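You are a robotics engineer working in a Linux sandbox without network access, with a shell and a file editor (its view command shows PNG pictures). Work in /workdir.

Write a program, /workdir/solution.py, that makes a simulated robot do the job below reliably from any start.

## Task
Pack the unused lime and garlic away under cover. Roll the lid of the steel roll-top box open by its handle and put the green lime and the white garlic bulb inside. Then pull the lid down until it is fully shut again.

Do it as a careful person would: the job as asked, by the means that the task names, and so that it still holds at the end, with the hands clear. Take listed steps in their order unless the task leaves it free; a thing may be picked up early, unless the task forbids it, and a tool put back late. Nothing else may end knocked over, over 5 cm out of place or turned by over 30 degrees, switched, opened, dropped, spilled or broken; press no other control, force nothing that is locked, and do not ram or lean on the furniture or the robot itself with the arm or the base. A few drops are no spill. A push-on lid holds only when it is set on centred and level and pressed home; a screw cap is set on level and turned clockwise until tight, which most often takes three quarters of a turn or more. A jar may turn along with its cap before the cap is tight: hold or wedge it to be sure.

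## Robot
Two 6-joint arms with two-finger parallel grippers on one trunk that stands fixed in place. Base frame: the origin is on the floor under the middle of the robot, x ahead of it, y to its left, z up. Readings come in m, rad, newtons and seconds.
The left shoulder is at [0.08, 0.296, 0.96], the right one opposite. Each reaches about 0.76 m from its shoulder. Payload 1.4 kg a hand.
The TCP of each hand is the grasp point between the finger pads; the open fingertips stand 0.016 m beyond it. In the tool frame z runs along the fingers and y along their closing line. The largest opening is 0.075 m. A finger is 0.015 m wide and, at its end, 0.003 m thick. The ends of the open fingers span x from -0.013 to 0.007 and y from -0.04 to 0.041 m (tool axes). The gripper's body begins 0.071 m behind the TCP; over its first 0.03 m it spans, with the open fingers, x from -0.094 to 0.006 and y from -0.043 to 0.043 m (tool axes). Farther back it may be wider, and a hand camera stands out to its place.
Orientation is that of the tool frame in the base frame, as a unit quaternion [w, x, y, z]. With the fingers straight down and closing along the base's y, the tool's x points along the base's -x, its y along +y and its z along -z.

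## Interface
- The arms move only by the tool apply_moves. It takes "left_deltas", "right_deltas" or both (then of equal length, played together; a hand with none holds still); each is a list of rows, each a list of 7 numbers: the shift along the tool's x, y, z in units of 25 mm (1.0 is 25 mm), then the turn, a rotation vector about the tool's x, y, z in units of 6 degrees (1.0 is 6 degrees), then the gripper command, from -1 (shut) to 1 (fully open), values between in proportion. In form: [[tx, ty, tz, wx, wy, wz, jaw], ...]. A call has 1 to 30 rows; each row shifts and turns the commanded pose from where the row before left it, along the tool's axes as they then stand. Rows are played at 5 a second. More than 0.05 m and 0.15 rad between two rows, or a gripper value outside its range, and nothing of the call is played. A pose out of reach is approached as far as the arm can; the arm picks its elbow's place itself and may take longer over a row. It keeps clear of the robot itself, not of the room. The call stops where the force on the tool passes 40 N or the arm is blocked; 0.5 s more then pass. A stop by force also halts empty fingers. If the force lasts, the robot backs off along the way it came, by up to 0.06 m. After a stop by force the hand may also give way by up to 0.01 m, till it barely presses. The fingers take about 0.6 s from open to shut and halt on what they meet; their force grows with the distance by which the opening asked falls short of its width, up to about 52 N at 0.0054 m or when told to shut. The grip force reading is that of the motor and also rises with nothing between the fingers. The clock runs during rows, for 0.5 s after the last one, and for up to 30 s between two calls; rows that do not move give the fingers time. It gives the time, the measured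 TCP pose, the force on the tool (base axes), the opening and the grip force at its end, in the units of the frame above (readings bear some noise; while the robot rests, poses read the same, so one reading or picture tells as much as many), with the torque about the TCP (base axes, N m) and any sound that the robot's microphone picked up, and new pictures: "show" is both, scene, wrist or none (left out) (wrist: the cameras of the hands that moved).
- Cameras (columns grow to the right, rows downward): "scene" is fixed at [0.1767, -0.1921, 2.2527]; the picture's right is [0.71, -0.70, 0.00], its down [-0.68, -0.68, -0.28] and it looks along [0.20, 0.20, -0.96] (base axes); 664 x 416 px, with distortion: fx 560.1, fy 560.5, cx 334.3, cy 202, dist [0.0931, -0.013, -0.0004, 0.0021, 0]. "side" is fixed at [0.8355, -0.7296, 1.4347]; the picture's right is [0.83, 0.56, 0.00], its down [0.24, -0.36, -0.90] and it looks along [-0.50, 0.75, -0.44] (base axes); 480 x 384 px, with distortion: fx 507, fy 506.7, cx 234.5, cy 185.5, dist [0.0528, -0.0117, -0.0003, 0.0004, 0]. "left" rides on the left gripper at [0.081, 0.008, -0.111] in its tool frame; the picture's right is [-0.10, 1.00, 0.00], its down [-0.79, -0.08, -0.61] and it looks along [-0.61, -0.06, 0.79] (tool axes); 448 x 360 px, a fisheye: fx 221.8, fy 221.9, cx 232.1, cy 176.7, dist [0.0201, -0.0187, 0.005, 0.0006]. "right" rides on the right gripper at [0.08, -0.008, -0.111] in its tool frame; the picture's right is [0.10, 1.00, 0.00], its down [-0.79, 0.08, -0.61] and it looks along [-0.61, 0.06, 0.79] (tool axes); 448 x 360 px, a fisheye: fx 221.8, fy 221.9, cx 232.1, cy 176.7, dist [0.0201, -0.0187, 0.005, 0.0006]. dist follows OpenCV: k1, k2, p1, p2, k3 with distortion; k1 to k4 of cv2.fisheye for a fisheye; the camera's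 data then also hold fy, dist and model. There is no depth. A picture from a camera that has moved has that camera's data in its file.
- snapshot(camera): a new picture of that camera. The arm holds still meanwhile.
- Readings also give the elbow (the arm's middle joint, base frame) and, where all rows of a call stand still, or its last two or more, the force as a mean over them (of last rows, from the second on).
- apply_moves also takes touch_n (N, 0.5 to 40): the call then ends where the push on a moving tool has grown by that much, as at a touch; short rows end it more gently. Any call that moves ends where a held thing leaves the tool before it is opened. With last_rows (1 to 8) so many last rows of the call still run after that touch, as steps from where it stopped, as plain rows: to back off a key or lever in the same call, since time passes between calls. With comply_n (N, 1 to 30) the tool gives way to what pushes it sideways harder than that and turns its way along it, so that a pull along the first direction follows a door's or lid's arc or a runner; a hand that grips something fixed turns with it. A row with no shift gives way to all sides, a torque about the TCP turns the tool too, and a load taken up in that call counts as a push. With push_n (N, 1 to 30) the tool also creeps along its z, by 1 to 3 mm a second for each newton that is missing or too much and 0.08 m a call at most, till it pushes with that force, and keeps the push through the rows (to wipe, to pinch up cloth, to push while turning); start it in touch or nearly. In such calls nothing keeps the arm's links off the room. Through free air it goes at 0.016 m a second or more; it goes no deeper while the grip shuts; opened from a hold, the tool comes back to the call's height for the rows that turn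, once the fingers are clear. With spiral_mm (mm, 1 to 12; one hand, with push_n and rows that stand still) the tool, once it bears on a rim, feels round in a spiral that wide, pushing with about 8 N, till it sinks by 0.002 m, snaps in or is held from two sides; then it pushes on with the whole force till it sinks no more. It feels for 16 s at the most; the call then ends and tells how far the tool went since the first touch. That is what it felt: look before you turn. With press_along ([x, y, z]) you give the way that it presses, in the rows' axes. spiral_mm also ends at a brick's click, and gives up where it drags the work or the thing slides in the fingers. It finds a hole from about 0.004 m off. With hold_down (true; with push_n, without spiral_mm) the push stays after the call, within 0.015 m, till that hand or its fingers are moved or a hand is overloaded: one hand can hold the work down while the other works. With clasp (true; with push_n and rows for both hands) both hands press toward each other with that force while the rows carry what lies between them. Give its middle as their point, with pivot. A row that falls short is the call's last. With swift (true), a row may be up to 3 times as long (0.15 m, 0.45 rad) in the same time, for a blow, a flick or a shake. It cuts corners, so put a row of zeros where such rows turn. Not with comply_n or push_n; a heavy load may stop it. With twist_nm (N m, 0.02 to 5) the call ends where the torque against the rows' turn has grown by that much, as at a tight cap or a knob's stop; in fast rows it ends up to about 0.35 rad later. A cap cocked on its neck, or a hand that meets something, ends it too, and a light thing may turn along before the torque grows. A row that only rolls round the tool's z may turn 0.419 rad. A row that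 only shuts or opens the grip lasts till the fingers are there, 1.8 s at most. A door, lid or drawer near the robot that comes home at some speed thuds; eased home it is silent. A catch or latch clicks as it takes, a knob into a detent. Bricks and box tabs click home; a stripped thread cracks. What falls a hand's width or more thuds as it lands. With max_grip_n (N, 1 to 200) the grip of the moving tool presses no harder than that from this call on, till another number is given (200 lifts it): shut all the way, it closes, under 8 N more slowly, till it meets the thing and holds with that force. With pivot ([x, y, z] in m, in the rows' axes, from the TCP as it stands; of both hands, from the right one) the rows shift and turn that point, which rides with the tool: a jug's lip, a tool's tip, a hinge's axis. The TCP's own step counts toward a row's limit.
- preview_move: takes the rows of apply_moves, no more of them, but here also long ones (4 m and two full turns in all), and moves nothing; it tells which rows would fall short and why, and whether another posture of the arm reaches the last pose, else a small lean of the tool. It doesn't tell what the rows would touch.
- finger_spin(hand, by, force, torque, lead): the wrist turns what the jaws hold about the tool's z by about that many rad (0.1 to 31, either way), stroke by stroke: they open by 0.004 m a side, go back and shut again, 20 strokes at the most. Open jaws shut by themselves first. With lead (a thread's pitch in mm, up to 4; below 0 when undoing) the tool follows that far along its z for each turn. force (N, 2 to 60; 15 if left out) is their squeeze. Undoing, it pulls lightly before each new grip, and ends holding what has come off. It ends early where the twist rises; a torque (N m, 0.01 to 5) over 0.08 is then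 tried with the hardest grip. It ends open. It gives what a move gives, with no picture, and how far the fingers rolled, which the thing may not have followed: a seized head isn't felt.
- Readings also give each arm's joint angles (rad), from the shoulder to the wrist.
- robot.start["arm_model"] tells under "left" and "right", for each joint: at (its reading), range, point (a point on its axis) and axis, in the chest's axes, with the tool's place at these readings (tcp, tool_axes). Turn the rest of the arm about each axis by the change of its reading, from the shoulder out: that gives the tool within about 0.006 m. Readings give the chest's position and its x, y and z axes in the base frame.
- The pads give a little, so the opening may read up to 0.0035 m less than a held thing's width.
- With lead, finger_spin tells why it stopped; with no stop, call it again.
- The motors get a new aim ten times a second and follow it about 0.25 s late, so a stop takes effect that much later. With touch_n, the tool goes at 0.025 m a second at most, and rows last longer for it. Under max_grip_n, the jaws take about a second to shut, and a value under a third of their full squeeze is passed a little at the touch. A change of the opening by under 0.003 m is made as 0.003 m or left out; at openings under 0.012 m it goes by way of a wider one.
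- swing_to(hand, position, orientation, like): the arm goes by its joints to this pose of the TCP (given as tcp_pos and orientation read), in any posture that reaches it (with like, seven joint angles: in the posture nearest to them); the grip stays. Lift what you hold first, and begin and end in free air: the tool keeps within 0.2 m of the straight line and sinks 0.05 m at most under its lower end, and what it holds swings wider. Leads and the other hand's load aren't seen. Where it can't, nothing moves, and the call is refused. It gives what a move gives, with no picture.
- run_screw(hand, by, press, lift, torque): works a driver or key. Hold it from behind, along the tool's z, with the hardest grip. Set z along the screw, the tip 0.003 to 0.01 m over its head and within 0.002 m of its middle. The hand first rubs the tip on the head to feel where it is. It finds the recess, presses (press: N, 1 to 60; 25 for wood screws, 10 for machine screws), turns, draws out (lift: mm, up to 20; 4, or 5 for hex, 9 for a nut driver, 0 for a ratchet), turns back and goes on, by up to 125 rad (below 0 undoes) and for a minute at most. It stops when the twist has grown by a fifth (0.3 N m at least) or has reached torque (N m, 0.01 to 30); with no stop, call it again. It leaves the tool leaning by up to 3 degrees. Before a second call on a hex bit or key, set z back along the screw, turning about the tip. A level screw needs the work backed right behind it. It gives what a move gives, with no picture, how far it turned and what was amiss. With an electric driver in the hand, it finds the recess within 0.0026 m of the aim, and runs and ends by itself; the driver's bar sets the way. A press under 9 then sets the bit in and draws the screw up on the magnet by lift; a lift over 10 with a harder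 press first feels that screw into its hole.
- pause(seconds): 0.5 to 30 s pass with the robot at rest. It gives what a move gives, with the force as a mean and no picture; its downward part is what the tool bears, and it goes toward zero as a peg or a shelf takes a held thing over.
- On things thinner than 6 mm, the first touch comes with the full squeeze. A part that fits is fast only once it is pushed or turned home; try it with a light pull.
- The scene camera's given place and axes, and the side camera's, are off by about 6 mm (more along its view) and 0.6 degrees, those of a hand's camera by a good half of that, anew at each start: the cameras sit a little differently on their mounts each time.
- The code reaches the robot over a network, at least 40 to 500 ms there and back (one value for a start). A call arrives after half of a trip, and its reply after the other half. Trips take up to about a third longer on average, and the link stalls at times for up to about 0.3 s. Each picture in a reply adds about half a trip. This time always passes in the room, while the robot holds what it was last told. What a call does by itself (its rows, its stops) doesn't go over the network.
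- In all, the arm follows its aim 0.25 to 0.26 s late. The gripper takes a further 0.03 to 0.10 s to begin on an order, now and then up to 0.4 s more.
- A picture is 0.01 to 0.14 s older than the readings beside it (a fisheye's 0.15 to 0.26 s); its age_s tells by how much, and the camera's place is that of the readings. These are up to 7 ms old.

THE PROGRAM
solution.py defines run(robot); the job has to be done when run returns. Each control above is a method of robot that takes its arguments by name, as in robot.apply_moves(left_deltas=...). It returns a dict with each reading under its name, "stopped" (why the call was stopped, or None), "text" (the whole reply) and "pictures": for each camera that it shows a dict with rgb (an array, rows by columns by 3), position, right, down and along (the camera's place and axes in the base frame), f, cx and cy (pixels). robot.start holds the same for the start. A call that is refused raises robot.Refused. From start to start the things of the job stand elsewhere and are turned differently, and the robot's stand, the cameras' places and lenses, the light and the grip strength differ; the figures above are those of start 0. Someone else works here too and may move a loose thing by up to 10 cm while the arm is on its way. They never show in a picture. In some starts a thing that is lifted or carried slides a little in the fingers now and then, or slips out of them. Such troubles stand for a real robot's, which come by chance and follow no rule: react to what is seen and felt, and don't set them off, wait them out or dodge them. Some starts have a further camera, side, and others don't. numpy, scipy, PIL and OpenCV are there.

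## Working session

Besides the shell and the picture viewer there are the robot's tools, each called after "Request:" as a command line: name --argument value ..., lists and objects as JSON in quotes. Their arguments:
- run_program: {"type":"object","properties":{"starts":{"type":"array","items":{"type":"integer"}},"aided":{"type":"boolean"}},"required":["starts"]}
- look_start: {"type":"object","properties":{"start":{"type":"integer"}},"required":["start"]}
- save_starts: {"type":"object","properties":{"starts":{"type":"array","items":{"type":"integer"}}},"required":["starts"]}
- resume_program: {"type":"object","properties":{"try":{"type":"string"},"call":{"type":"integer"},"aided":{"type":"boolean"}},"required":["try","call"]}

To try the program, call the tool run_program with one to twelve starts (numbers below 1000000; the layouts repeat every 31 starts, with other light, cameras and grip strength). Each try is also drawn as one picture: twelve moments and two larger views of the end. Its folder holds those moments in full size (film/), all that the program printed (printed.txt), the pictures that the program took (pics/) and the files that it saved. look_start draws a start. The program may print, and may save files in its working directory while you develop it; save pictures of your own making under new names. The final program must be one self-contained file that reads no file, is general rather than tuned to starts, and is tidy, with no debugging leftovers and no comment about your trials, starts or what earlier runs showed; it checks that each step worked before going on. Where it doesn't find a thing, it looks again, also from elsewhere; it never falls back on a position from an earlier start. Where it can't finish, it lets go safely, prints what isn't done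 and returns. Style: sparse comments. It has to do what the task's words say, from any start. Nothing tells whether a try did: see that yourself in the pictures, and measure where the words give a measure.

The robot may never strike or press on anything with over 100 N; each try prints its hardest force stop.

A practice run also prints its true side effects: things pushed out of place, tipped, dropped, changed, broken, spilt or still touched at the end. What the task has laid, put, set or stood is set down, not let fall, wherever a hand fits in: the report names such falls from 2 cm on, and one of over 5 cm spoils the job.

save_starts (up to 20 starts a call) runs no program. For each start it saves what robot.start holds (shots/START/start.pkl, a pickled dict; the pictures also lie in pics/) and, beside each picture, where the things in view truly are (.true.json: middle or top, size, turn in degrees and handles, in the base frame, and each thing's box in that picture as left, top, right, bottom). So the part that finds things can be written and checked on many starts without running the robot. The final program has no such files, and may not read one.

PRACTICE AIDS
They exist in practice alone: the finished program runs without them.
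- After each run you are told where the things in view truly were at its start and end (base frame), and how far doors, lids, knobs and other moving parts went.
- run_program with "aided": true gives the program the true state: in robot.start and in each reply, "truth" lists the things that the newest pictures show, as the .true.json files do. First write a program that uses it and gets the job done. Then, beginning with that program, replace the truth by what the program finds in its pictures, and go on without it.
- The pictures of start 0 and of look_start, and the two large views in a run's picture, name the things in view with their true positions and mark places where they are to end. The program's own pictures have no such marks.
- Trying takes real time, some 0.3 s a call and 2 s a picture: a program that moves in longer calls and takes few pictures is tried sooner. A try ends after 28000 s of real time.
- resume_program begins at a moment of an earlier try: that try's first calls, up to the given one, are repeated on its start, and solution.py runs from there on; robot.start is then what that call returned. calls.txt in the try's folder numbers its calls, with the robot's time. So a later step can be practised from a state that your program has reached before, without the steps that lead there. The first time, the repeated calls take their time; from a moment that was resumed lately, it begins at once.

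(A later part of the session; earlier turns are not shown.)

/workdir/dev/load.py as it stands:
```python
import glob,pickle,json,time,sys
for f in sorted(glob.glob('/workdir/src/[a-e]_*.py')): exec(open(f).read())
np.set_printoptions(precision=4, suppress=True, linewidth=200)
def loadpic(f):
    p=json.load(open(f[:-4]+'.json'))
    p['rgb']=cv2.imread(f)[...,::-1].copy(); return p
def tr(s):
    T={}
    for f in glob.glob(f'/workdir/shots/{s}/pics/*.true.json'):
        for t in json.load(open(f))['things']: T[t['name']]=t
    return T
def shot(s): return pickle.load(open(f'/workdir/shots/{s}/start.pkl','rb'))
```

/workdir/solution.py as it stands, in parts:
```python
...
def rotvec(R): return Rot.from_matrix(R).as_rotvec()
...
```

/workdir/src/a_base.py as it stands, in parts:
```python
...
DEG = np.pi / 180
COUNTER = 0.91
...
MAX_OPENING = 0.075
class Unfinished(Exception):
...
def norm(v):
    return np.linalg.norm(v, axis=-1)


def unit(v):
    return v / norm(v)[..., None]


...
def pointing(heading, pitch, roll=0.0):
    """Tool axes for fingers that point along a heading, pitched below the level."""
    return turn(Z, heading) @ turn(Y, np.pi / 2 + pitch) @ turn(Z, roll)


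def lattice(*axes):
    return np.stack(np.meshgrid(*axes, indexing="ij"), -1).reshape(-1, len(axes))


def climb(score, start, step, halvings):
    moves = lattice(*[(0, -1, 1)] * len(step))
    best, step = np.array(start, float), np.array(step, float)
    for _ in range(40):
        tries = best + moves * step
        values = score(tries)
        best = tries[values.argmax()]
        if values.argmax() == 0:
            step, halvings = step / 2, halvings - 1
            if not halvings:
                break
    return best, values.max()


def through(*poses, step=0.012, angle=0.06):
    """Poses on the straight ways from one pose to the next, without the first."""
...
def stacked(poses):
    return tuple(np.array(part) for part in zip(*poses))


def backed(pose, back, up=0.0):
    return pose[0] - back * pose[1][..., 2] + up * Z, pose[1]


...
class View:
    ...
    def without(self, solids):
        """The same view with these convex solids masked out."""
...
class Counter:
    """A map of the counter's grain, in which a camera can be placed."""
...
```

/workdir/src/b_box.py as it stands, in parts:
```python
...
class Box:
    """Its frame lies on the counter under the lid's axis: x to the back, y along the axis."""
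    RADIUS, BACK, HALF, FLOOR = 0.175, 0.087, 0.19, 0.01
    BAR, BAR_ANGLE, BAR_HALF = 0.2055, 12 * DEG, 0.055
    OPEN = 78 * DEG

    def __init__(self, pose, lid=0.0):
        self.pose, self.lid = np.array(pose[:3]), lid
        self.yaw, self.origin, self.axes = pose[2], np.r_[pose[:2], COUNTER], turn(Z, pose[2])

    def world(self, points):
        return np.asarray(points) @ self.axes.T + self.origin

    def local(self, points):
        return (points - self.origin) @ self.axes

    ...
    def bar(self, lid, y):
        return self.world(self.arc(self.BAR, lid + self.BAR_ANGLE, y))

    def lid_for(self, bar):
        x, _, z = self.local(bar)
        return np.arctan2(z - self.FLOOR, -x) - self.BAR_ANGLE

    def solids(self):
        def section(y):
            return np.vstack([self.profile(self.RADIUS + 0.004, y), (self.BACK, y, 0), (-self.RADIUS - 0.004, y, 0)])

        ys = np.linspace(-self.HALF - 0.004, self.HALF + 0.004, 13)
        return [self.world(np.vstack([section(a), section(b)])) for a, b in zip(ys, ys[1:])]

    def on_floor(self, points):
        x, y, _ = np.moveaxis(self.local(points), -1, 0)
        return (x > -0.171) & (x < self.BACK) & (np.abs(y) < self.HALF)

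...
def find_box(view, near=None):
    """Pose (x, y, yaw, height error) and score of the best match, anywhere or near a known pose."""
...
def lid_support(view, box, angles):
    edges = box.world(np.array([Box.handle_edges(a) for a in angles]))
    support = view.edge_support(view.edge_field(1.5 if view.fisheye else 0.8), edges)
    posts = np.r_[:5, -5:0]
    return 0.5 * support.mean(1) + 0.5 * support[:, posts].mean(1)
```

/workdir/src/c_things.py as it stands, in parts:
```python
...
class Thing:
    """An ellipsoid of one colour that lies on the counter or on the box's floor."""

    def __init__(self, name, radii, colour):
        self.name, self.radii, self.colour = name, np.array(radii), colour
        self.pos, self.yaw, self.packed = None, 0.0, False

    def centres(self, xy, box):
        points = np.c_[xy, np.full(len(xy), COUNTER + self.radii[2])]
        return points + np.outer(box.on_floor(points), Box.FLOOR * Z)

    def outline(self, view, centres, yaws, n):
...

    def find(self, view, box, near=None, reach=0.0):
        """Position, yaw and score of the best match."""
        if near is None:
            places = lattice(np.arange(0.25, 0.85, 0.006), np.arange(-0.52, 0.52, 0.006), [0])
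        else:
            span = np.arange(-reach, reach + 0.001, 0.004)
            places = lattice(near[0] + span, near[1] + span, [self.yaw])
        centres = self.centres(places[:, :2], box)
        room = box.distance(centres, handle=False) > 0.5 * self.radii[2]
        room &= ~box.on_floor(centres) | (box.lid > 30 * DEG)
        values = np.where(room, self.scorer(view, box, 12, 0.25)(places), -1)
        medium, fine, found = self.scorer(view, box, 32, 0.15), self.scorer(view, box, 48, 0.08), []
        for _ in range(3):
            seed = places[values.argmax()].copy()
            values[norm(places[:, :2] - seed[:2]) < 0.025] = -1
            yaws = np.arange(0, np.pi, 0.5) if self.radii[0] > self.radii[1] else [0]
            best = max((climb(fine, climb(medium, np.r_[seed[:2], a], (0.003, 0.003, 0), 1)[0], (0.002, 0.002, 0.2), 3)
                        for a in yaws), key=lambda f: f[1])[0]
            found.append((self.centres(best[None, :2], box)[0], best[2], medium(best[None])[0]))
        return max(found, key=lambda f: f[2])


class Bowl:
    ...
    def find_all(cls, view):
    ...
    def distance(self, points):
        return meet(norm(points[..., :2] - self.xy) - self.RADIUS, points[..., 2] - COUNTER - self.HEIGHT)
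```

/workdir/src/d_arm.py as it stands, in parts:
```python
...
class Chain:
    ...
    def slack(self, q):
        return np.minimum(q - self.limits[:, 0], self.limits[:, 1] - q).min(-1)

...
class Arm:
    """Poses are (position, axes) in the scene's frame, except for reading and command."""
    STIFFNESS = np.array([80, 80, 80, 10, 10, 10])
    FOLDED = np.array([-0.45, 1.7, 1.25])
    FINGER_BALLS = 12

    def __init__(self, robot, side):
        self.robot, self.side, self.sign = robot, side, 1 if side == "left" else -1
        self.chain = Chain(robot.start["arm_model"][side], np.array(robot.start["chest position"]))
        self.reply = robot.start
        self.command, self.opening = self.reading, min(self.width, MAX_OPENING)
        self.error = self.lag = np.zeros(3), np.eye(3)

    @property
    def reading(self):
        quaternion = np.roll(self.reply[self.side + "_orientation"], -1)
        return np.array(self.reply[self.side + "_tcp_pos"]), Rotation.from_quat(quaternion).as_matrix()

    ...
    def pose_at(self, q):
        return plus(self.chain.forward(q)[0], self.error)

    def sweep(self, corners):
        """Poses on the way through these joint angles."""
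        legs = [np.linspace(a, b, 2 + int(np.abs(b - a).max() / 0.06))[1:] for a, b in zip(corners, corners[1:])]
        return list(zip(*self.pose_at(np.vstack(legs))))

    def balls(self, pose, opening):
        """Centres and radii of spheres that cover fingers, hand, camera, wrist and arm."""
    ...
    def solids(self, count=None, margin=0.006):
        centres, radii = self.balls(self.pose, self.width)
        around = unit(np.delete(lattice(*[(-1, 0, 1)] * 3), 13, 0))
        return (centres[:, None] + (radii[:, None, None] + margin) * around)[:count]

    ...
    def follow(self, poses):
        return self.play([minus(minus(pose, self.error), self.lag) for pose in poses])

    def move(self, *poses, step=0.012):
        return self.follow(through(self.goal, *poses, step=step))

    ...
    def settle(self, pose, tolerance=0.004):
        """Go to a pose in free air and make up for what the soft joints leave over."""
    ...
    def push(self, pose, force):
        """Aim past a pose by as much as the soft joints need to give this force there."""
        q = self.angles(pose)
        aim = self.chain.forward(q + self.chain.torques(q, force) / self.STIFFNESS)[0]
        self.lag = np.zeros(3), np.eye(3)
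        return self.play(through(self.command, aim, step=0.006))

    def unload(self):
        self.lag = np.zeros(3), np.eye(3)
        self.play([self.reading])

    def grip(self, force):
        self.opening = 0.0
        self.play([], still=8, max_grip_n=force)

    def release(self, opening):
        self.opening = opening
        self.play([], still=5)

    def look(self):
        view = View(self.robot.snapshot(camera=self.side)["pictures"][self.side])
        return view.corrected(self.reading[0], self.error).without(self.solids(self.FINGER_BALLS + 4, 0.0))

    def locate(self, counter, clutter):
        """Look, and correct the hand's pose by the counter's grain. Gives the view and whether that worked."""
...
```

```bash
cd /workdir; cat > src/e_job.py <<'E'

# The job

class Job:
    BAR_OPENING, BAR_GRIP, THING_GRIP = 0.036, 30, 15
    LIFT, DOORSTEP, DEEP_ENOUGH = 0.028, -0.225, -0.125

    def __init__(self, robot):
        self.robot = robot
        self.arms = [Arm(robot, "left"), Arm(robot, "right")]
        self.things = [Thing("lime", (0.0285, 0.024, 0.023), greenness), Thing("garlic", (0.027, 0.027, 0.022), whiteness)]
        self.box, self.counter, self.bowls, self.height_error = None, None, [], 0.0
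        self.lid_arm = self.lid_error = None

    def obstacles(self, *ignored):
        found = [self.box, *self.bowls, *(thing for thing in self.things if thing.pos is not None)]
        return [obstacle for obstacle in found if obstacle is not None and obstacle not in ignored]

    def clutter(self):
        return [solid for obstacle in self.obstacles() for solid in obstacle.solids()]

    def scene(self):
        view = View(self.robot.snapshot(camera="scene")["pictures"]["scene"])
        view.origin[2] -= self.height_error
        return view.without([solid for arm in self.arms for solid in arm.solids()])

    def other_views(self):
        """New pictures of the counter, each from elsewhere or with less in the way."""
        for arm in self.arms:
            self.park(arm)
        yield self.scene()
        for heading in (-0.45, 0.15):
            for arm in self.arms:
                self.travel(arm, arm.pose_at(np.r_[heading * arm.sign, -0.3, 1.35, 1.55, 0, 0]))
                view, _ = arm.locate(self.counter, self.clutter())
                self.park(arm)
                yield view

    def survey(self):
        view = self.scene()
        pose, score = find_box(view)
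        if score > Box.SURE:
            self.box, self.height_error = Box(pose), pose[3]
            view.origin[2] -= self.height_error
        self.counter = Counter(view.without(self.clutter()))
        if self.box is None:
            found = (find_box(other) for other in self.other_views())
            self.box = next((Box(pose) for pose, score in found if score > Box.SURE), None)
        if self.box is None:
            raise Unfinished("the box was not found")
        self.bowls = Bowl.find_all(view.without(self.box.solids()))
        for thing in self.things:
            self.spot(thing, view) or self.search(thing)

    def spot(self, thing, view, reach=None):
        pos, yaw, score = thing.find(view, self.box, reach)
        if score > Thing.SURE:
            thing.pos, thing.yaw = pos, yaw
        return score > Thing.SURE

    def search(self, thing):
        if not any(self.spot(thing, view) for view in self.other_views()):
            thing.pos = None

    def watch_box(self):
        """Look where the box stands now, and give the picture."""
        view = self.scene()
        pose, score = find_box(view, self.box.pose)
        if score > 0.6 * Box.SURE:
            self.box = Box(pose, self.box.lid)
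        return view

    def watch_lid(self, view):
        angles = np.r_[self.box.lid, np.arange(0, Box.OPEN, DEG)]
        support = lid_support(view, self.box, angles)
        best = support.argmax()
        if support[best] > support[np.abs(angles - self.box.lid) < 4 * DEG].max() + 0.25:
            self.box.lid = angles[best]

    def clearance(self, arm, pose, opening, *targets):
        """Least gap between the arm and all but its targets. Joints near their stops count as a small gap."""
        centres, radii = arm.balls(pose, opening)
        height = centres[..., 2] - COUNTER - (Box.FLOOR * self.box.on_floor(centres) if self.box else 0)
        height[..., -1] = 1
        if targets:
            height[..., :Arm.TIP_BALLS] += 0.03
        gaps = np.min([height, *(obstacle.distance(centres) for obstacle in self.obstacles(*targets))], 0) - radii
        return np.minimum(gaps.min(-1), 0.15 * arm.chain.slack(arm.angles(pose)))

    def travel(self, arm, goal, opening=None):
        """Go by the joints, folding the arm on the way where that keeps it clear."""
        def cost(path):
            gaps = self.clearance(arm, stacked(path), max(arm.opening, arm.width))
            return np.sum(np.maximum(0.035 - gaps, 0) ** 2) + 1e-5 * len(path)

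        arm.opening = arm.opening if opening is None else opening
        for _ in range(3):
            start, end = arm.angles(arm.goal), arm.angles(goal)
            out, back = (np.r_[q[0], Arm.FOLDED, q[4:]] for q in (start, end))
            if arm.follow(min((arm.sweep([start, *via, end]) for via in ([], [out], [back], [out, back])), key=cost)):
                return
            arm.move(backed(arm.pose, 0.03, 0.02))
        raise Unfinished(f"the {arm.side} arm is blocked")

    def park(self, arm):
        if norm(arm.goal[0] - arm.rest[0]) > 0.03:
            self.travel(arm, arm.rest)

    def raise_hands(self):
        for arm in self.arms:
            p, R = arm.pose
            for z in np.arange(COUNTER + 0.12, p[2] + 0.01, -0.01):
                lifted = np.r_[p[:2], z], R
                if arm.chain.slack(arm.angles(lifted)) > 0.05:
                    arm.move(lifted, step=0.025)
                    break
            arm.follow(arm.sweep([arm.angles(arm.goal), arm.angles(arm.rest)]))

    # The lid

    def handle_grasp(self, arm, lid):
        """The bar lies flat between the pads, so it can turn there. The hand is as steep as its reach allows."""
        p = self.box.bar(lid, 0.015 * arm.sign)
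        R = pointing(self.box.yaw, np.arange(45, -20, -0.5) * DEG, arm.sign * np.pi / 2)
        return p, R[np.minimum(arm.angles((p, R))[:, 2], 0.55).argmax()]

    def choose_lid_arm(self):
        def merit(arm):
            arc = [self.handle_grasp(arm, lid) for lid in np.linspace(0, Box.OPEN, 5)]
            gap = self.clearance(arm, stacked(arc + [backed(arc[0], 0.05)]), self.BAR_OPENING, self.box).min()
            return min(gap, 0.015) - 0.05 * norm(arc[-1][0] - arm.chain.base)

        return max(self.arms, key=merit)

    def take_handle(self):
        arm = self.lid_arm = self.lid_arm or self.choose_lid_arm()
        for other in self.arms:
            if other is not arm:
                self.park(other)

        def grasp():
            return self.handle_grasp(arm, self.box.lid)

        for depth in (0.0, 0.0, 0.008, -0.006, 0.014):
            known = self.lid_error is not None
            arm.error = self.lid_error or arm.error
            self.travel(arm, backed(grasp(), 0.09, 0.02), self.BAR_OPENING)
            known or arm.locate(self.counter, self.clutter())
            planned = grasp()[0]
            self.watch_box()
            if norm(grasp()[0] - planned) > 0.02:
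                continue
            if arm.settle(backed(grasp(), 0.045)):
                known or arm.locate(self.counter, self.clutter())
                if arm.settle(backed(grasp(), 0.035)) and arm.settle(backed(grasp(), -depth)):
                    arm.grip(self.BAR_GRIP)
                    if self.holds_bar():
                        if not known:
                            self.lid_error = arm.error = grasp()[0] - arm.reading[0], arm.error[1]
                        self.box.lid = self.box.lid_for(arm.pose[0])
                        return
            self.leave_handle()
        raise Unfinished("the handle could not be gripped")

    def holds_bar(self):
        return 0.004 < self.lid_arm.width < 0.014

    def leave_handle(self):
        arm = self.lid_arm
        arm.unload()
        arm.release(self.BAR_OPENING)
        arm.move(backed(arm.pose, 0.05), backed(arm.pose, 0.09, 0.02))

    def roll(self, target, force):
        """One step along the lid's arc. Gives the force for the next step, or None if the step failed."""
        arm, box = self.lid_arm, self.box
        way = np.sign(target - box.lid)
        tangent = unit(box.bar(target + way * DEG, 0) - box.bar(target, 0))
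        moved = arm.push(self.handle_grasp(arm, target), force * tangent)
        box.lid = box.lid_for(arm.pose[0])
        if moved and self.holds_bar():
            return np.clip(force + 0.5 * (way * (target - box.lid) / DEG - 1), 0, 10)
        return None

    def roll_open(self):
        """Roll up to the stop, or until the lid's rear edge meets something and the box begins to give way."""
        force, place, goal = 2.0, None, Box.OPEN - 3 * DEG
        for _ in range(30):
            if force is None or self.box.lid > goal - DEG:
                break
            watched = self.box.lid > 50 * DEG
            if watched:
                self.watch_box()
                self.box.lid = self.box.lid_for(self.lid_arm.pose[0])
                place = self.box.corners() if place is None else place
                if norm(self.box.corners() - place).max() > 0.006:
                    break
            force = self.roll(min(self.box.lid + (3 if watched else 6) * DEG, goal), force)

    def roll_shut(self):
        force = 2.0
        for _ in range(40):
            before = self.box.lid
            force = self.roll(before - np.clip(before / 3, 2.5 * DEG, 6 * DEG), force)
            if force is None or (before < 2.5 * DEG and self.box.lid > before - 0.25 * DEG and force > 3):
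                break

    def open_lid(self):
        for _ in range(3):
            self.take_handle()
            self.roll_open()
            self.lid_arm.unload()
            self.watch_box()
            self.box.lid = self.box.lid_for(self.lid_arm.pose[0])
            self.leave_handle()
            self.park(self.lid_arm)
            self.watch_lid(self.watch_box())
            if self.box.lid > 56 * DEG:
                return
        raise Unfinished("the lid does not open far enough")

    def shut_lid(self):
        for _ in range(3):
            self.take_handle()
            self.roll_shut()
            self.leave_handle()
            self.watch_box()
            view, _ = self.lid_arm.locate(self.counter, self.clutter())
            self.watch_lid(view)
            self.park(self.lid_arm)
            self.watch_lid(self.watch_box())
            if self.box.lid < 2 * DEG:
                return
        raise Unfinished("the lid does not shut")

    # The lime and the garlic

    def is_packed(self, thing):
        if thing.pos is None:
            return False
        return self.box.on_floor(thing.pos) and self.box.local(thing.pos)[0] > self.DEEP_ENOUGH

    def plan_place(self, arm, thing):
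        x, y, heading, pitch = lattice(np.arange(-0.115, -0.069, 0.005), np.arange(-0.1, 0.11, 0.025),
                                       np.arange(-36, 37, 12) * DEG, np.arange(38, 47, 4) * DEG).T
        pose = self.box.world(np.c_[x, y, 0 * x + Box.FLOOR + thing.radii[2]]), pointing(self.box.yaw + heading, pitch)
        gap = np.min([self.clearance(arm, backed(pose, *way), MAX_OPENING, thing)
                      for way in ((0, 0), (0, 0.005), (0.04, 0), (0.08, 0))], 0)
        side = np.sign(self.box.local(thing.pos)[1])
        cost = -np.minimum(gap, 0.018) + 0.35 * np.maximum(-0.08 - x, 0) + 0.04 * np.abs(y - 0.075 * side)
        cost += 0.003 * np.abs(arm.angles(pose)[:, 4]) - 0.005 * pitch
        best = cost.argmin()
        return cost[best], (pose[0][best], pose[1][best])

    def plan_grasp(self, arm, thing):
        bearing = np.arctan2(*(thing.pos - arm.chain.base)[1::-1])
        heading, pitch = lattice(bearing + np.arange(-72, 73, 6) * DEG, np.array([40, 44, 48, 54, 62, 72]) * DEG).T
        pose = thing.grasp(pointing(heading, pitch))
        gap = np.min([self.clearance(arm, backed(pose, *way), MAX_OPENING, thing)
                      for way in ((0, 0), (0, self.LIFT), (0.04, 0), (0.075, 0.03))], 0)
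        cost = -np.minimum(gap, 0.025) + 0.005 * np.abs(heading - bearing) + 0.02 * np.abs(pitch - 47 * DEG)
        cost += 1.2 * (thing.radii[0] - thing.radii[1]) * np.sin(heading - thing.yaw) ** 2
        best = cost.argmin()
        return cost[best], pose[1][best]

    def plan_carry(self, arm, thing, grasp, place):
        """A low way over the counter and in through the box's front."""
        def at_depth(pose, x, direction, up):
            p = pose[0] + direction * (x - self.box.local(pose[0])[0]) / (direction @ self.box.axes[:, 0])
            return p + up * Z, pose[1]

        def cost(way):
            path = stacked(through(*way))
            gaps = self.clearance(arm, path, 2 * thing.radii[1], thing)
            for obstacle in self.obstacles(thing):
                gaps = np.minimum(gaps, obstacle.distance(path[0]) - thing.radii[0])
            onto_floor = np.diff(self.box.on_floor(path[0])).any() and len(way) == 2
            return 0.02 - min(gaps.min(), 0.02) + 0.05 * np.maximum(0.02 - gaps, 0).sum() + 2e-5 * len(gaps) + onto_floor

        forward, inward = self.box.axes[:, 0], place[1][:, 2] * (1, 1, 0)
        start, end = backed(grasp, 0, self.LIFT), backed(place, 0, 0.008)
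        inside, door = (at_depth(place, x, inward, self.LIFT - Box.FLOOR) for x in (-0.15, self.DOORSTEP))
        clear = at_depth(start, min(self.box.local(grasp[0])[0], self.DOORSTEP - 0.01), forward, 0)
        vias = [[], [door], [clear, door], [clear, (clear[0], door[1]), door]]
        vias += [[backed(start, 0, 0.06), backed(clear, 0, 0.06), backed(door, 0, 0.06), door]]
        ways = [[start, end]] + [[start, *via, inside, end] for via in vias]
        return min(((cost(way), way) for way in ways), key=lambda option: option[0])

    def plan(self, thing):
        options = []
        for arm in self.arms:
            grasp_cost, axes = self.plan_grasp(arm, thing)
            place_cost, place = self.plan_place(arm, thing)
            carry_cost, _ = self.plan_carry(arm, thing, thing.grasp(axes), place)
            options.append((grasp_cost + place_cost + carry_cost + 0.02 * norm(thing.pos - arm.chain.base), thing, arm, axes))
        return min(options, key=lambda option: option[0])

    def pick(self, arm, thing, axes):
        """Close in, looking on the way. False if the thing has gone elsewhere or isn't gripped."""
        planned = thing.pos
        self.travel(arm, backed(thing.grasp(axes), 0.075, 0.03), MAX_OPENING)
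        for way in ((0.075, 0.03), (0.052, 0.004)):
            if not arm.settle(backed(thing.grasp(axes), *way)):
                return False
            view, _ = arm.locate(self.counter, self.clutter())
            if not self.spot(thing, view, 0.03) or norm(thing.pos - planned) > 0.015:
                return False
        if not (arm.settle(backed(thing.grasp(axes), 0.04)) and arm.settle(thing.grasp(axes))):
            return False
        arm.grip(self.THING_GRIP)
        return self.holds_thing(arm)

    @staticmethod
    def holds_thing(arm):
        return arm.opening == 0 and 0.03 < arm.width < 0.068

    def carry(self, arm, thing):
        _, place = self.plan_place(arm, thing)
        _, way = self.plan_carry(arm, thing, arm.pose, place)
        for leg in (way[:1], way[1:-2], way[-2:-1], way[-1:]):
            if leg and not (arm.move(*leg) and arm.settle(leg[-1]) and self.holds_thing(arm)):
                break
        thing.pos = thing.centres(arm.pose[0][None, :2], self.box)[0]

    def set_down(self, arm, thing):
        """Lower until the ground holds the hand back."""
        p, R = arm.pose
        rest = thing.centres(p[None, :2], self.box)[0], R
        for depth in (0.014, 0.024, 0.034):
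            if not arm.move(backed(rest, 0, -depth), step=0.005) or arm.pose[0][2] > arm.goal[0][2] + 0.008:
                break
        arm.unload()

    def let_go(self, arm, thing):
        if self.holds_thing(arm):
            self.set_down(arm, thing)
        if arm.width > 0.03:
            arm.release(MAX_OPENING)
        arm.move(backed(arm.goal, 0.06), backed(arm.goal, 0.09, 0.01))

    def pack(self):
        for _ in range(12):
            loose = [thing for thing in self.things if thing.pos is not None and not self.is_packed(thing)]
            if not loose:
                return
            _, thing, arm, axes = min(map(self.plan, loose), key=lambda option: option[0])
            if self.pick(arm, thing, axes):
                self.carry(arm, thing)
            self.let_go(arm, thing)
            seen = self.spot(thing, arm.look(), 0.05)
            self.park(arm)
            view = self.watch_box()
            if not (self.spot(thing, view, 0.02) or seen or self.spot(thing, view)):
                self.search(thing)

    def run(self):
        self.raise_hands()
        self.survey()
        self.open_lid()
        self.pack()
        self.shut_lid()


def run(robot):
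    Job(robot).run()
E
python - <<'E'
import re
s=open('/workdir/src/b_box.py').read()
s=s.replace("    OPEN = 78 * DEG\n","    OPEN = 78 * DEG\n    SURE = 0.36\n")
s=s.replace('''    def solids(self):''','''    def corners(self):
        return self.world(lattice((-self.RADIUS, self.BACK), (-self.HALF, self.HALF), [0]))

    def solids(self):''')
open('/workdir/src/b_box.py','w').write(s)
s=open('/workdir/src/c_things.py').read()
s=s.replace('''lies on the counter or on the box's floor."""
''','''lies on the counter or on the box's floor."""
    SURE = 0.5
''')
s=s.replace("self.pos, self.yaw, self.packed = None, 0.0, False","""self.pos, self.yaw = None, 0.0

    def distance(self, points):
        return norm(points - self.pos) - self.radii[0]

    def solids(self):
        return [self.pos + (self.radii[0] + 0.005) * AROUND]

    def grasp(self, axes):
        return self.pos - 0.003 * unit(axes[..., 2] * (1, 1, 0)), axes""")
s=s.replace('''    def find(self, view, box, near=None, reach=0.0):
        """Position, yaw and score of the best match."""
        if near is None:''','''    def find(self, view, box, reach=None):
        """Position, yaw and score of the best match, anywhere or within reach of the last position."""
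        if reach is None:''')
s=s.replace("lattice(near[0] + span, near[1] + span, [self.yaw])","lattice(self.pos[0] + span, self.pos[1] + span, [self.yaw])")
s=s.replace('''points[..., 2] - COUNTER - self.HEIGHT)
''','''points[..., 2] - COUNTER - self.HEIGHT)

    def solids(self):
        return [np.r_[self.xy, COUNTER + self.HEIGHT / 2] + (self.RADIUS + 0.01) * AROUND]
''')
open('/workdir/src/c_things.py','w').write(s)
s=open('/workdir/src/d_arm.py').read()
s=s.replace("    FINGER_BALLS = 12\n","    TIP_BALLS, GRIPPER_BALLS = 4, 16\n").replace("self.FINGER_BALLS + 4","self.GRIPPER_BALLS")
s=s.replace("        around = unit(np.delete(lattice(*[(-1, 0, 1)] * 3), 13, 0))\n","").replace("* around)","* AROUND)")
open('/workdir/src/d_arm.py','w').write(s)
s=open('/workdir/src/a_base.py').read()
s=s.replace('''def climb(''','''AROUND = unit(np.delete(lattice(*[(-1, 0, 1)] * 3), 13, 0))


def climb(''')
open('/workdir/src/a_base.py','w').write(s)
E
cat > dev/t8.py <<'E'
exec(open('dev/load.py').read())
class Fake: pass
def heading(R): return np.degrees(np.arctan2(R[1,2],R[0,2])),np.degrees(np.arcsin(-R[2,2]))
for s in map(int,sys.argv[1:]):
    r=Fake(); r.start=shot(s); J=Job(r); T=tr(s); lid=T['steel roll-top box lid']
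    J.box=Box([*lid['pivot'][:2],-np.arcsin(lid['axis'][0])]); J.bowls=[Bowl(np.array(T['prep bowl']['centre'][:2]))]
    for t,n in zip(J.things,('lime','garlic bulb')):
        t.pos=t.centres(np.array([T[n]['centre'][:2]]),J.box)[0]; t.yaw=T[n]['yaw']*DEG
    arm=J.choose_lid_arm()
    arc=[J.handle_grasp(arm,a*DEG) for a in (0,30,63,75)]
    print(s,arm.side,'pitches',[round(heading(R)[1]) for p,R in arc],'slack',arm.chain.slack(arm.angles(stacked(arc))).round(2),'gap',(J.clearance(arm,stacked(arc),0.036,J.box)*1000).round())
    J.box.lid=63*DEG
    for k in range(2):
        t0=time.time()
        c,t,arm,axes=min(map(J.plan,[t for t in J.things if not J.is_packed(t)]),key=lambda o:o[0])
        g=t.grasp(axes); pc,place=J.plan_place(arm,t); cc,way=J.plan_carry(arm,t,g,place)
        path=stacked(through(*way))
        print('   %-6s %-5s'%(t.name,arm.side),'grasp h %.0f p %.0f gap %.0f off %.0f'%(*heading(axes),1000*J.clearance(arm,g,0.075,t),(heading(axes)[0]-t.yaw/DEG+90)%180-90),'| place',J.box.local(place[0])[:2],'h %.0f p %.0f gap %.0f'%(*heading(place[1]),1000*J.clearance(arm,place,0.075,t)),'| way',len(way),'cost %.0f gap %.0f'%(cc*1000,1000*J.clearance(arm,path,0.05,t).min()),'%.1fs'%(time.time()-t0))
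        t.pos=place[0]
E
python dev/t8.py $(seq 0 30)
```

```text
0 left pitches [45, 45, 30, 22] slack [1.01 0.71 0.42 0.4 ] gap [43. 70. 62. 58.]
   garlic right grasp h 20 p 48 gap 31 off 63 | place [-0.1   -0.075] h 0 p 38 gap 16 | way 4 cost 7 gap 14 1.0s
   lime   left  grasp h -18 p 48 gap 28 off 89 | place [-0.1    0.075] h 0 p 38 gap 17 | way 3 cost 7 gap 13 0.6s
1 right pitches [45, 45, 22, 11] slack [1.   0.57 0.41 0.42] gap [43. 64. 58. 54.]
   garlic right grasp h 24 p 48 gap 32 off -18 | place [-0.1   -0.075] h 0 p 38 gap 16 | way 3 cost 7 gap 14 1.0s
   lime   left  grasp h -25 p 48 gap 26 off 3 | place [-0.1    0.075] h 0 p 38 gap 17 | way 5 cost 8 gap 13 0.5s
2 right pitches [45, 45, 30, 20] slack [1.04 0.75 0.41 0.4 ] gap [43. 70. 61. 58.]
   garlic right grasp h 21 p 48 gap 32 off -45 | place [-0.1   -0.075] h 0 p 38 gap 16 | way 3 cost 7 gap 14 0.8s
   lime   left  grasp h -25 p 48 gap 33 off -10 | place [-0.1    0.075] h 0 p 38 gap 17 | way 4 cost 8 gap 13 0.5s
3 right pitches [45, 45, 30, 20] slack [1.03 0.75 0.42 0.42] gap [43. 70. 61. 58.]
   garlic right grasp h 10 p 48 gap 32 off -83 | place [-0.1   -0.075] h 0 p 38 gap 16 | way 3 cost 7 gap 14 0.9s
   lime   left  grasp h -24 p 48 gap 33 off 22 | place [-0.1    0.075] h 0 p 38 gap 17 | way 3 cost 8 gap 13 0.6s
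4 right pitches [45, 45, 35, 26] slack [0.95 0.83 0.42 0.41] gap [43. 73. 63. 60.]
   garlic right grasp h 5 p 48 gap 25 off -4 | place [-0.1   -0.075] h 0 p 38 gap 16 | way 3 cost 7 gap 14 0.9s
   lime   left  grasp h -24 p 48 gap 33 off 18 | place [-0.1    0.075] h 0 p 38 gap 17 | way 5 cost 8 gap 13 0.5s
5 right pitches [45, 45, 39, 30] slack [0.85 0.8  0.42 0.42] gap [30. 74. 64. 62.]
   garlic right grasp h 15 p 48 gap 32 off 62 | place [-0.1   -0.075] h 0 p 38 gap 16 | way 3 cost 7 gap 14 0.9s
   lime   right grasp h 27 p 48 gap 25 off -31 | place [-0.1    0.075] h 0 p 38 gap 17 | way 4 cost 8 gap 13 0.5s
6 right pitches [45, 45, 19, 9] slack [0.96 0.43 0.42 0.4 ] gap [43. 61. 57. 53.]
   garlic right grasp h 22 p 48 gap 32 off -49 | place [-0.1   -0.075] h -6 p 38 gap 16 | way 3 cost 7 gap 14 0.8s
   lime   left  grasp h -9 p 48 gap 33 off -35 | place [-0.1    0.075] h -6 p 38 gap 17 | way 3 cost 7 gap 13 0.5s
7 right pitches [45, 45, 29, 20] slack [1.04 0.74 0.42 0.41] gap [43. 70. 61. 58.]
   garlic right grasp h 17 p 48 gap 32 off -21 | place [-0.1   -0.075] h 0 p 38 gap 16 | way 3 cost 7 gap 14 0.9s
   lime   left  grasp h -17 p 48 gap 33 off -19 | place [-0.1    0.075] h 0 p 38 gap 17 | way 4 cost 8 gap 13 0.5s
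8 right pitches [45, 45, 30, 20] slack [1.04 0.75 0.4  0.42] gap [43. 70. 60. 58.]
   garlic right grasp h 20 p 48 gap 32 off -35 | place [-0.1   -0.075] h 0 p 38 gap 16 | way 3 cost 7 gap 14 0.8s
   lime   left  grasp h -13 p 48 gap 33 off 86 | place [-0.1    0.075] h 0 p 38 gap 17 | way 4 cost 8 gap 13 0.5s
9 right pitches [45, 45, 27, 18] slack [1.04 0.71 0.42 0.4 ] gap [43. 68. 60. 56.]
   garlic right grasp h 18 p 48 gap 32 off -6 | place [-0.1   -0.075] h 0 p 38 gap 16 | way 3 cost 7 gap 14 0.8s
   lime   left  grasp h -58 p 48 gap 32 off 32 | place [-0.1    0.075] h 0 p 38 gap 17 | way 5 cost 8 gap 13 0.5s
10 right pitches [45, 45, 28, 18] slack [1.04 0.71 0.41 0.42] gap [43. 69. 60. 57.]
   garlic right grasp h 14 p 48 gap 32 off 78 | place [-0.1   -0.075] h 0 p 38 gap 16 | way 3 cost 7 gap 14 0.8s
   lime   left  grasp h -20 p 48 gap 33 off 13 | place [-0.1    0.075] h 0 p 38 gap 17 | way 4 cost 8 gap 13 0.5s
11 right pitches [45, 45, 20, 9] slack [0.99 0.47 0.42 0.41] gap [43. 62. 57. 52.]
   garlic right grasp h 21 p 48 gap 32 off -87 | place [-0.1   -0.075] h 0 p 38 gap 16 | way 3 cost 7 gap 14 0.8s
   lime   left  grasp h 6 p 48 gap 32 off -35 | place [-0.1    0.075] h 0 p 38 gap 17 | way 5 cost 8 gap 13 0.5s
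12 right pitches [45, 45, 19, 8] slack [0.98 0.42 0.41 0.4 ] gap [43. 60. 56. 51.]
   garlic right grasp h 26 p 48 gap 32 off -54 | place [-0.1   -0.075] h 0 p 38 gap 16 | way 3 cost 7 gap 14 0.9s
   lime   left  grasp h -55 p 48 gap 33 off 32 | place [-0.1    0.075] h 0 p 38 gap 17 | way 3 cost 8 gap 13 0.5s
13 right pitches [45, 45, 25, 16] slack [1.02 0.67 0.42 0.41] gap [43. 67. 59. 56.]
   garlic right grasp h 20 p 48 gap 32 off -34 | place [-0.1   -0.075] h 0 p 38 gap 16 | way 3 cost 7 gap 14 0.8s
   lime   left  grasp h -26 p 48 gap 33 off 7 | place [-0.1    0.075] h 0 p 38 gap 17 | way 3 cost 7 gap 13 0.5s
14 right pitches [45, 45, 22, 11] slack [1.   0.54 0.42 0.4 ] gap [43. 64. 58. 54.]
   garlic right grasp h 24 p 48 gap 32 off 52 | place [-0.1   -0.075] h 0 p 38 gap 16 | way 3 cost 7 gap 14 0.9s
   lime   left  grasp h -19 p 48 gap 33 off -78 | place [-0.1    0.075] h 0 p 38 gap 17 | way 4 cost 8 gap 13 0.5s
15 left pitches [45, 45, 31, 23] slack [0.97 0.66 0.42 0.4 ] gap [43. 70. 62. 59.]
   garlic right grasp h 24 p 48 gap 32 off 14 | place [-0.1   -0.075] h 0 p 38 gap 16 | way 3 cost 7 gap 14 0.9s
   lime   left  grasp h -24 p 48 gap 33 off -1 | place [-0.1    0.075] h 0 p 38 gap 17 | way 3 cost 7 gap 13 0.5s
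16 right pitches [45, 45, 27, 18] slack [1.04 0.71 0.42 0.4 ] gap [43. 68. 60. 56.]
   garlic right grasp h 20 p 48 gap 32 off -31 | place [-0.1   -0.075] h 0 p 38 gap 16 | way 3 cost 7 gap 14 0.8s
   lime   left  grasp h -74 p 48 gap 33 off 34 | place [-0.1    0.075] h 0 p 38 gap 17 | way 5 cost 8 gap 13 0.5s
17 right pitches [45, 45, 24, 14] slack [1.01 0.64 0.42 0.4 ] gap [43. 65. 59. 55.]
   garlic right grasp h 22 p 48 gap 32 off -43 | place [-0.1   -0.075] h 0 p 38 gap 16 | way 3 cost 7 gap 14 0.8s
   lime   right grasp h 51 p 48 gap 33 off 13 | place [-0.1    0.075] h 0 p 38 gap 17 | way 3 cost 7 gap 13 0.5s
18 right pitches [45, 45, 24, 14] slack [1.01 0.64 0.42 0.4 ] gap [43. 65. 59. 55.]
   garlic right grasp h -27 p 48 gap 27 off -34 | place [-0.1   -0.075] h 0 p 38 gap 16 | way 3 cost 7 gap 14 0.8s
   lime   left  grasp h -18 p 48 gap 33 off 73 | place [-0.1    0.075] h 0 p 38 gap 17 | way 4 cost 8 gap 13 0.5s
19 right pitches [45, 45, 24, 14] slack [1.02 0.66 0.42 0.4 ] gap [42. 66. 59. 55.]
   garlic right grasp h 31 p 48 gap 32 off -1 | place [-0.1   -0.075] h 0 p 38 gap 16 | way 3 cost 7 gap 14 0.8s
   lime   left  grasp h -22 p 48 gap 33 off -35 | place [-0.1    0.075] h 0 p 38 gap 17 | way 3 cost 7 gap 13 0.5s
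20 right pitches [45, 45, 22, 11] slack [1.   0.55 0.4  0.41] gap [29. 63. 58. 54.]
   garlic right grasp h 24 p 48 gap 32 off 86 | place [-0.1   -0.075] h 0 p 38 gap 16 | way 3 cost 7 gap 14 0.9s
   lime   right grasp h 47 p 48 gap 33 off -7 | place [-0.1    0.075] h 0 p 38 gap 17 | way 3 cost 7 gap 13 0.5s
21 right pitches [45, 45, 41, 33] slack [1.03 0.81 0.42 0.41] gap [43. 74. 63. 61.]
   garlic right grasp h 8 p 48 gap 32 off 87 | place [-0.1   -0.075] h 0 p 38 gap 16 | way 3 cost 7 gap 14 0.9s
   lime   left  grasp h -31 p 48 gap 31 off -26 | place [-0.1    0.075] h 0 p 38 gap 17 | way 4 cost 8 gap 13 0.5s
22 right pitches [45, 45, 36, 27] slack [0.98 0.73 0.4  0.42] gap [15. 72. 60. 61.]
   garlic right grasp h 29 p 48 gap 32 off 32 | place [-0.1   -0.075] h 0 p 38 gap 16 | way 3 cost 7 gap 14 0.9s
   lime   left  grasp h -8 p 48 gap 27 off -35 | place [-0.1    0.075] h 0 p 38 gap 17 | way 5 cost 8 gap 13 0.6s
23 left pitches [45, 45, 26, 16] slack [1.03 0.68 0.41 0.41] gap [21. 67. 59. 56.]
   lime   left  grasp h -19 p 48 gap 33 off -1 | place [-0.1    0.075] h 0 p 38 gap 17 | way 3 cost 7 gap 13 0.9s
   garlic right grasp h 34 p 48 gap 32 off -65 | place [-0.1   -0.075] h 0 p 38 gap 16 | way 3 cost 7 gap 14 0.5s
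24 right pitches [45, 45, 38, 30] slack [1.   0.77 0.42 0.41] gap [43. 73. 63. 62.]
   garlic right grasp h 17 p 48 gap 32 off 42 | place [-0.1   -0.075] h 0 p 38 gap 16 | way 3 cost 7 gap 14 0.9s
   lime   left  grasp h -32 p 48 gap 33 off 33 | place [-0.1    0.075] h 0 p 38 gap 17 | way 4 cost 8 gap 13 0.5s
25 left pitches [45, 45, 38, 30] slack [0.98 0.77 0.42 0.41] gap [43. 73. 63. 61.]
   garlic right grasp h 26 p 48 gap 32 off 45 | place [-0.1   -0.075] h 0 p 38 gap 16 | way 4 cost 7 gap 14 0.9s
   lime   left  grasp h -17 p 48 gap 33 off 23 | place [-0.1    0.075] h 0 p 38 gap 17 | way 3 cost 7 gap 13 0.5s
26 right pitches [45, 45, 30, 20] slack [1.03 0.75 0.42 0.41] gap [34. 70. 61. 58.]
   garlic right grasp h 24 p 48 gap 32 off -19 | place [-0.1   -0.075] h 0 p 38 gap 16 | way 3 cost 7 gap 14 0.9s
   lime   left  grasp h -39 p 48 gap 25 off 77 | place [-0.1    0.075] h 0 p 38 gap 17 | way 5 cost 8 gap 13 0.5s
27 right pitches [45, 39, 5, 45] slack [ 0.91  0.41  0.4  -0.15] gap [ 43.  58.  49. -22.]
   garlic right grasp h 16 p 48 gap 32 off 74 | place [-0.1   -0.075] h 0 p 38 gap 16 | way 3 cost 7 gap 14 0.8s
   lime   right grasp h 40 p 48 gap 33 off 1 | place [-0.115  0.05 ] h 12 p 38 gap 17 | way 3 cost 1 gap 19 0.5s
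28 left pitches [45, 45, 23, 13] slack [0.99 0.61 0.41 0.41] gap [43. 65. 58. 54.]
   garlic right grasp h 21 p 48 gap 32 off -56 | place [-0.1   -0.075] h 0 p 38 gap 16 | way 3 cost 7 gap 14 0.9s
   lime   left  grasp h -20 p 48 gap 33 off -24 | place [-0.1    0.075] h 0 p 38 gap 17 | way 3 cost 7 gap 13 0.5s
29 left pitches [45, 45, 32, 23] slack [0.93 0.67 0.41 0.42] gap [21. 70. 61. 59.]
   lime   right grasp h 49 p 48 gap 33 off 2 | place [-0.1    0.075] h 0 p 38 gap 17 | way 3 cost 7 gap 13 0.9s
   garlic right grasp h -9 p 48 gap 2 off 50 | place [-0.1   -0.075] h 0 p 38 gap 16 | way 7 cost 7 gap 14 0.5s
30 left pitches [45, 45, 38, 30] slack [1.02 0.78 0.42 0.41] gap [43. 74. 64. 62.]
   garlic right grasp h 24 p 48 gap 32 off -64 | place [-0.1   -0.075] h 0 p 38 gap 16 | way 4 cost 7 gap 14 0.9s
   lime   left  grasp h 4 p 48 gap 33 off -34 | place [-0.1    0.075] h 0 p 38 gap 17 | way 3 cost 7 gap 13 0.5s
```

```bash
cd /workdir; python - <<'E'
s=open('src/e_job.py').read()
s=s.replace('''    def choose_lid_arm(self):
        def merit(arm):
            arc = [self.handle_grasp(arm, lid) for lid in np.linspace(0, Box.OPEN, 5)]
''','''    def widest(self, arm):
        """The widest lid angle short of the stop that this arm reaches."""
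        angles = np.arange(Box.OPEN - 3 * DEG, 0, -DEG)
        return next((lid for lid in angles if arm.chain.slack(arm.angles(self.handle_grasp(arm, lid))) > 0.3), 0.0)

    def choose_lid_arm(self):
        def merit(arm):
            widest = self.widest(arm)
            arc = [self.handle_grasp(arm, lid) for lid in np.linspace(0, widest, 5)]
''').replace("return min(gap, 0.015) - 0.05 * norm(arc[-1][0] - arm.chain.base)","return min(gap, 0.015) + 0.1 * widest - 0.05 * norm(arc[0][0] - arm.chain.base)")
s=s.replace("force, place, goal = 2.0, None, Box.OPEN - 3 * DEG","force, place, goal = 2.0, None, self.widest(self.lid_arm)")
open('src/e_job.py','w').write(s)
E
cat > dev/debug.py <<'E'


# ---- development add-on ----
import time as _time, traceback as _tb
np.set_printoptions(precision=4, suppress=True, linewidth=200)
TRUTH={}
class Proxy:
    def __init__(s,robot):
        s.r=robot; s.start=robot.start; s.Refused=robot.Refused; s.n=0; s.t=0; s.note(robot.start)
    def note(s,r):
        for t in r.get('truth') or []: TRUTH[t['name']]=t
        s.t=r.get('time',s.t)
    def __getattr__(s,name):
        def call(**kw):
            r=getattr(s.r,name)(**kw); s.n+=1; s.note(r)
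            extra=[l for l in r['text'].split('\n') if l and not l.startswith(('left','right','chest','time')) and name!='snapshot']
            if extra: print('      ## call',s.n,extra)
            return r
        return call
def mm(v): return (np.asarray(v)*1000).round().astype(int).tolist()
def lidtruth():
    t=TRUTH.get('steel roll-top box lid')
    return '' if not t else 'TRUE lid %.1f piv %s yaw %.1f'%(t['now'],t['pivot'][:2],-np.degrees(np.arcsin(t['axis'][0])))
def thingtruth(th):
    t=TRUTH.get('lime' if th.name=='lime' else 'garlic bulb')
    return '' if not t else 'TRUE %s yaw %s tilt %s'%(t['centre'],t['yaw'],t['tilt'])
def wrap(cls,name,after,before=None):
    f=cls.__dict__[name]
    def g(self,*a,**k):
        if before: print('[%d %.0fs]'%(PX.n,PX.t),name,before(self,*a))
        o=f(self,*a,**k)
        if after: print('[%d %.0fs]  '%(PX.n,PX.t),name,after(self,o,*a))
        return o
    setattr(cls,name,g)
def hp(R): return 'h%.0f p%.0f'%(np.degrees(np.arctan2(R[1,2],R[0,2])),np.degrees(np.arcsin(-R[2,2])))
_m=Counter.matches
def _matches(s,v,r):
    o=_m(s,v,r); s.last=getattr(s,'last',[])[-2:]+[len(o[0])]; return o
Counter.matches=_matches
wrap(Arm,'locate',lambda s,o,c,*a:'%s %s n %s err %s rot %s'%(s.side,o[1],c.last,mm(s.error[0]),np.degrees(rotvec(s.error[1])).round(1)))
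wrap(Arm,'settle',lambda s,o,p,*a:'%s %s off %s rot %s lag %s'%(o,mm(p[0]),mm(s.pose[0]-p[0]),np.degrees(rotvec(s.pose[1]@p[1].T)).round(1),mm(s.lag[0])))
wrap(Arm,'grip',lambda s,o,f:'w %.4f force %s at %s'%(s.width,s.reply[s.side+'_grasp_force'],mm(s.pose[0])))
wrap(Thing,'find',lambda s,o,v,b,r=None:'%s %s reach %s -> %s yaw %.0f score %.2f %s'%(s.name,'wrist' if v.fisheye else 'scene',r,mm(o[0]),o[1]/DEG,o[2],thingtruth(s)))
_fb=find_box
def find_box(v,near=None):
    o=_fb(v,near); print('[%d]   find_box %s yaw %.1f dz %.0f score %.2f'%(PX.n,(o[0][:2]*1000).round(1),o[0][2]/DEG,o[0][3]*1000,o[1]),lidtruth()); return o
_ls=lid_support
def lid_support(v,b,a):
    o=_ls(v,b,a); print('[%d]   lid_support %s expected %.1f (%.2f) best %.1f (%.2f)'%(PX.n,'wrist' if v.fisheye else 'scene',a[0]/DEG,o[0],a[o.argmax()]/DEG,o.max()),lidtruth()); return o
wrap(Job,'roll',lambda s,o,t,f:'to %.1f f %.1f -> %.1f w %.4f F %s'%(t/DEG,f,s.box.lid/DEG,s.lid_arm.width,s.lid_arm.reply[s.lid_arm.side+'_contact_force']))
wrap(Job,'survey',lambda s,o:'bowls %s'%[mm(b.xy) for b in s.bowls])
wrap(Job,'take_handle',lambda s,o:'%s lid %.1f err %s'%(s.lid_arm.side,s.box.lid/DEG,mm(s.lid_arm.error[0])))
wrap(Job,'pick',lambda s,o,*a:o,lambda s,arm,t,R:'%s %s %s'%(arm.side,t.name,hp(R)))
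wrap(Job,'carry',lambda s,o,arm,t:'w %.4f at %s %s'%(arm.width,mm(s.box.local(arm.pose[0])),hp(arm.pose[1])))
wrap(Job,'set_down',lambda s,o,arm,t:'w %.4f at %s'%(arm.width,mm(s.box.local(arm.pose[0]))))
wrap(Job,'search',None,lambda s,t:t.name)
_run=run
def run(robot):
    global PX
    PX=Proxy(robot)
    try: _run(PX)
    except Exception: print(_tb.format_exc())
    print('END calls',PX.n,'time',PX.t)
E
cat > dev/build.sh <<'E'
cd /workdir; cat src/[a-e]_*.py > solution.py; [ "$1" = final ] || cat dev/debug.py >> solution.py; python -m py_compile solution.py && wc -l solution.py
E
sh dev/build.sh
```

```text
1109 solution.py
```

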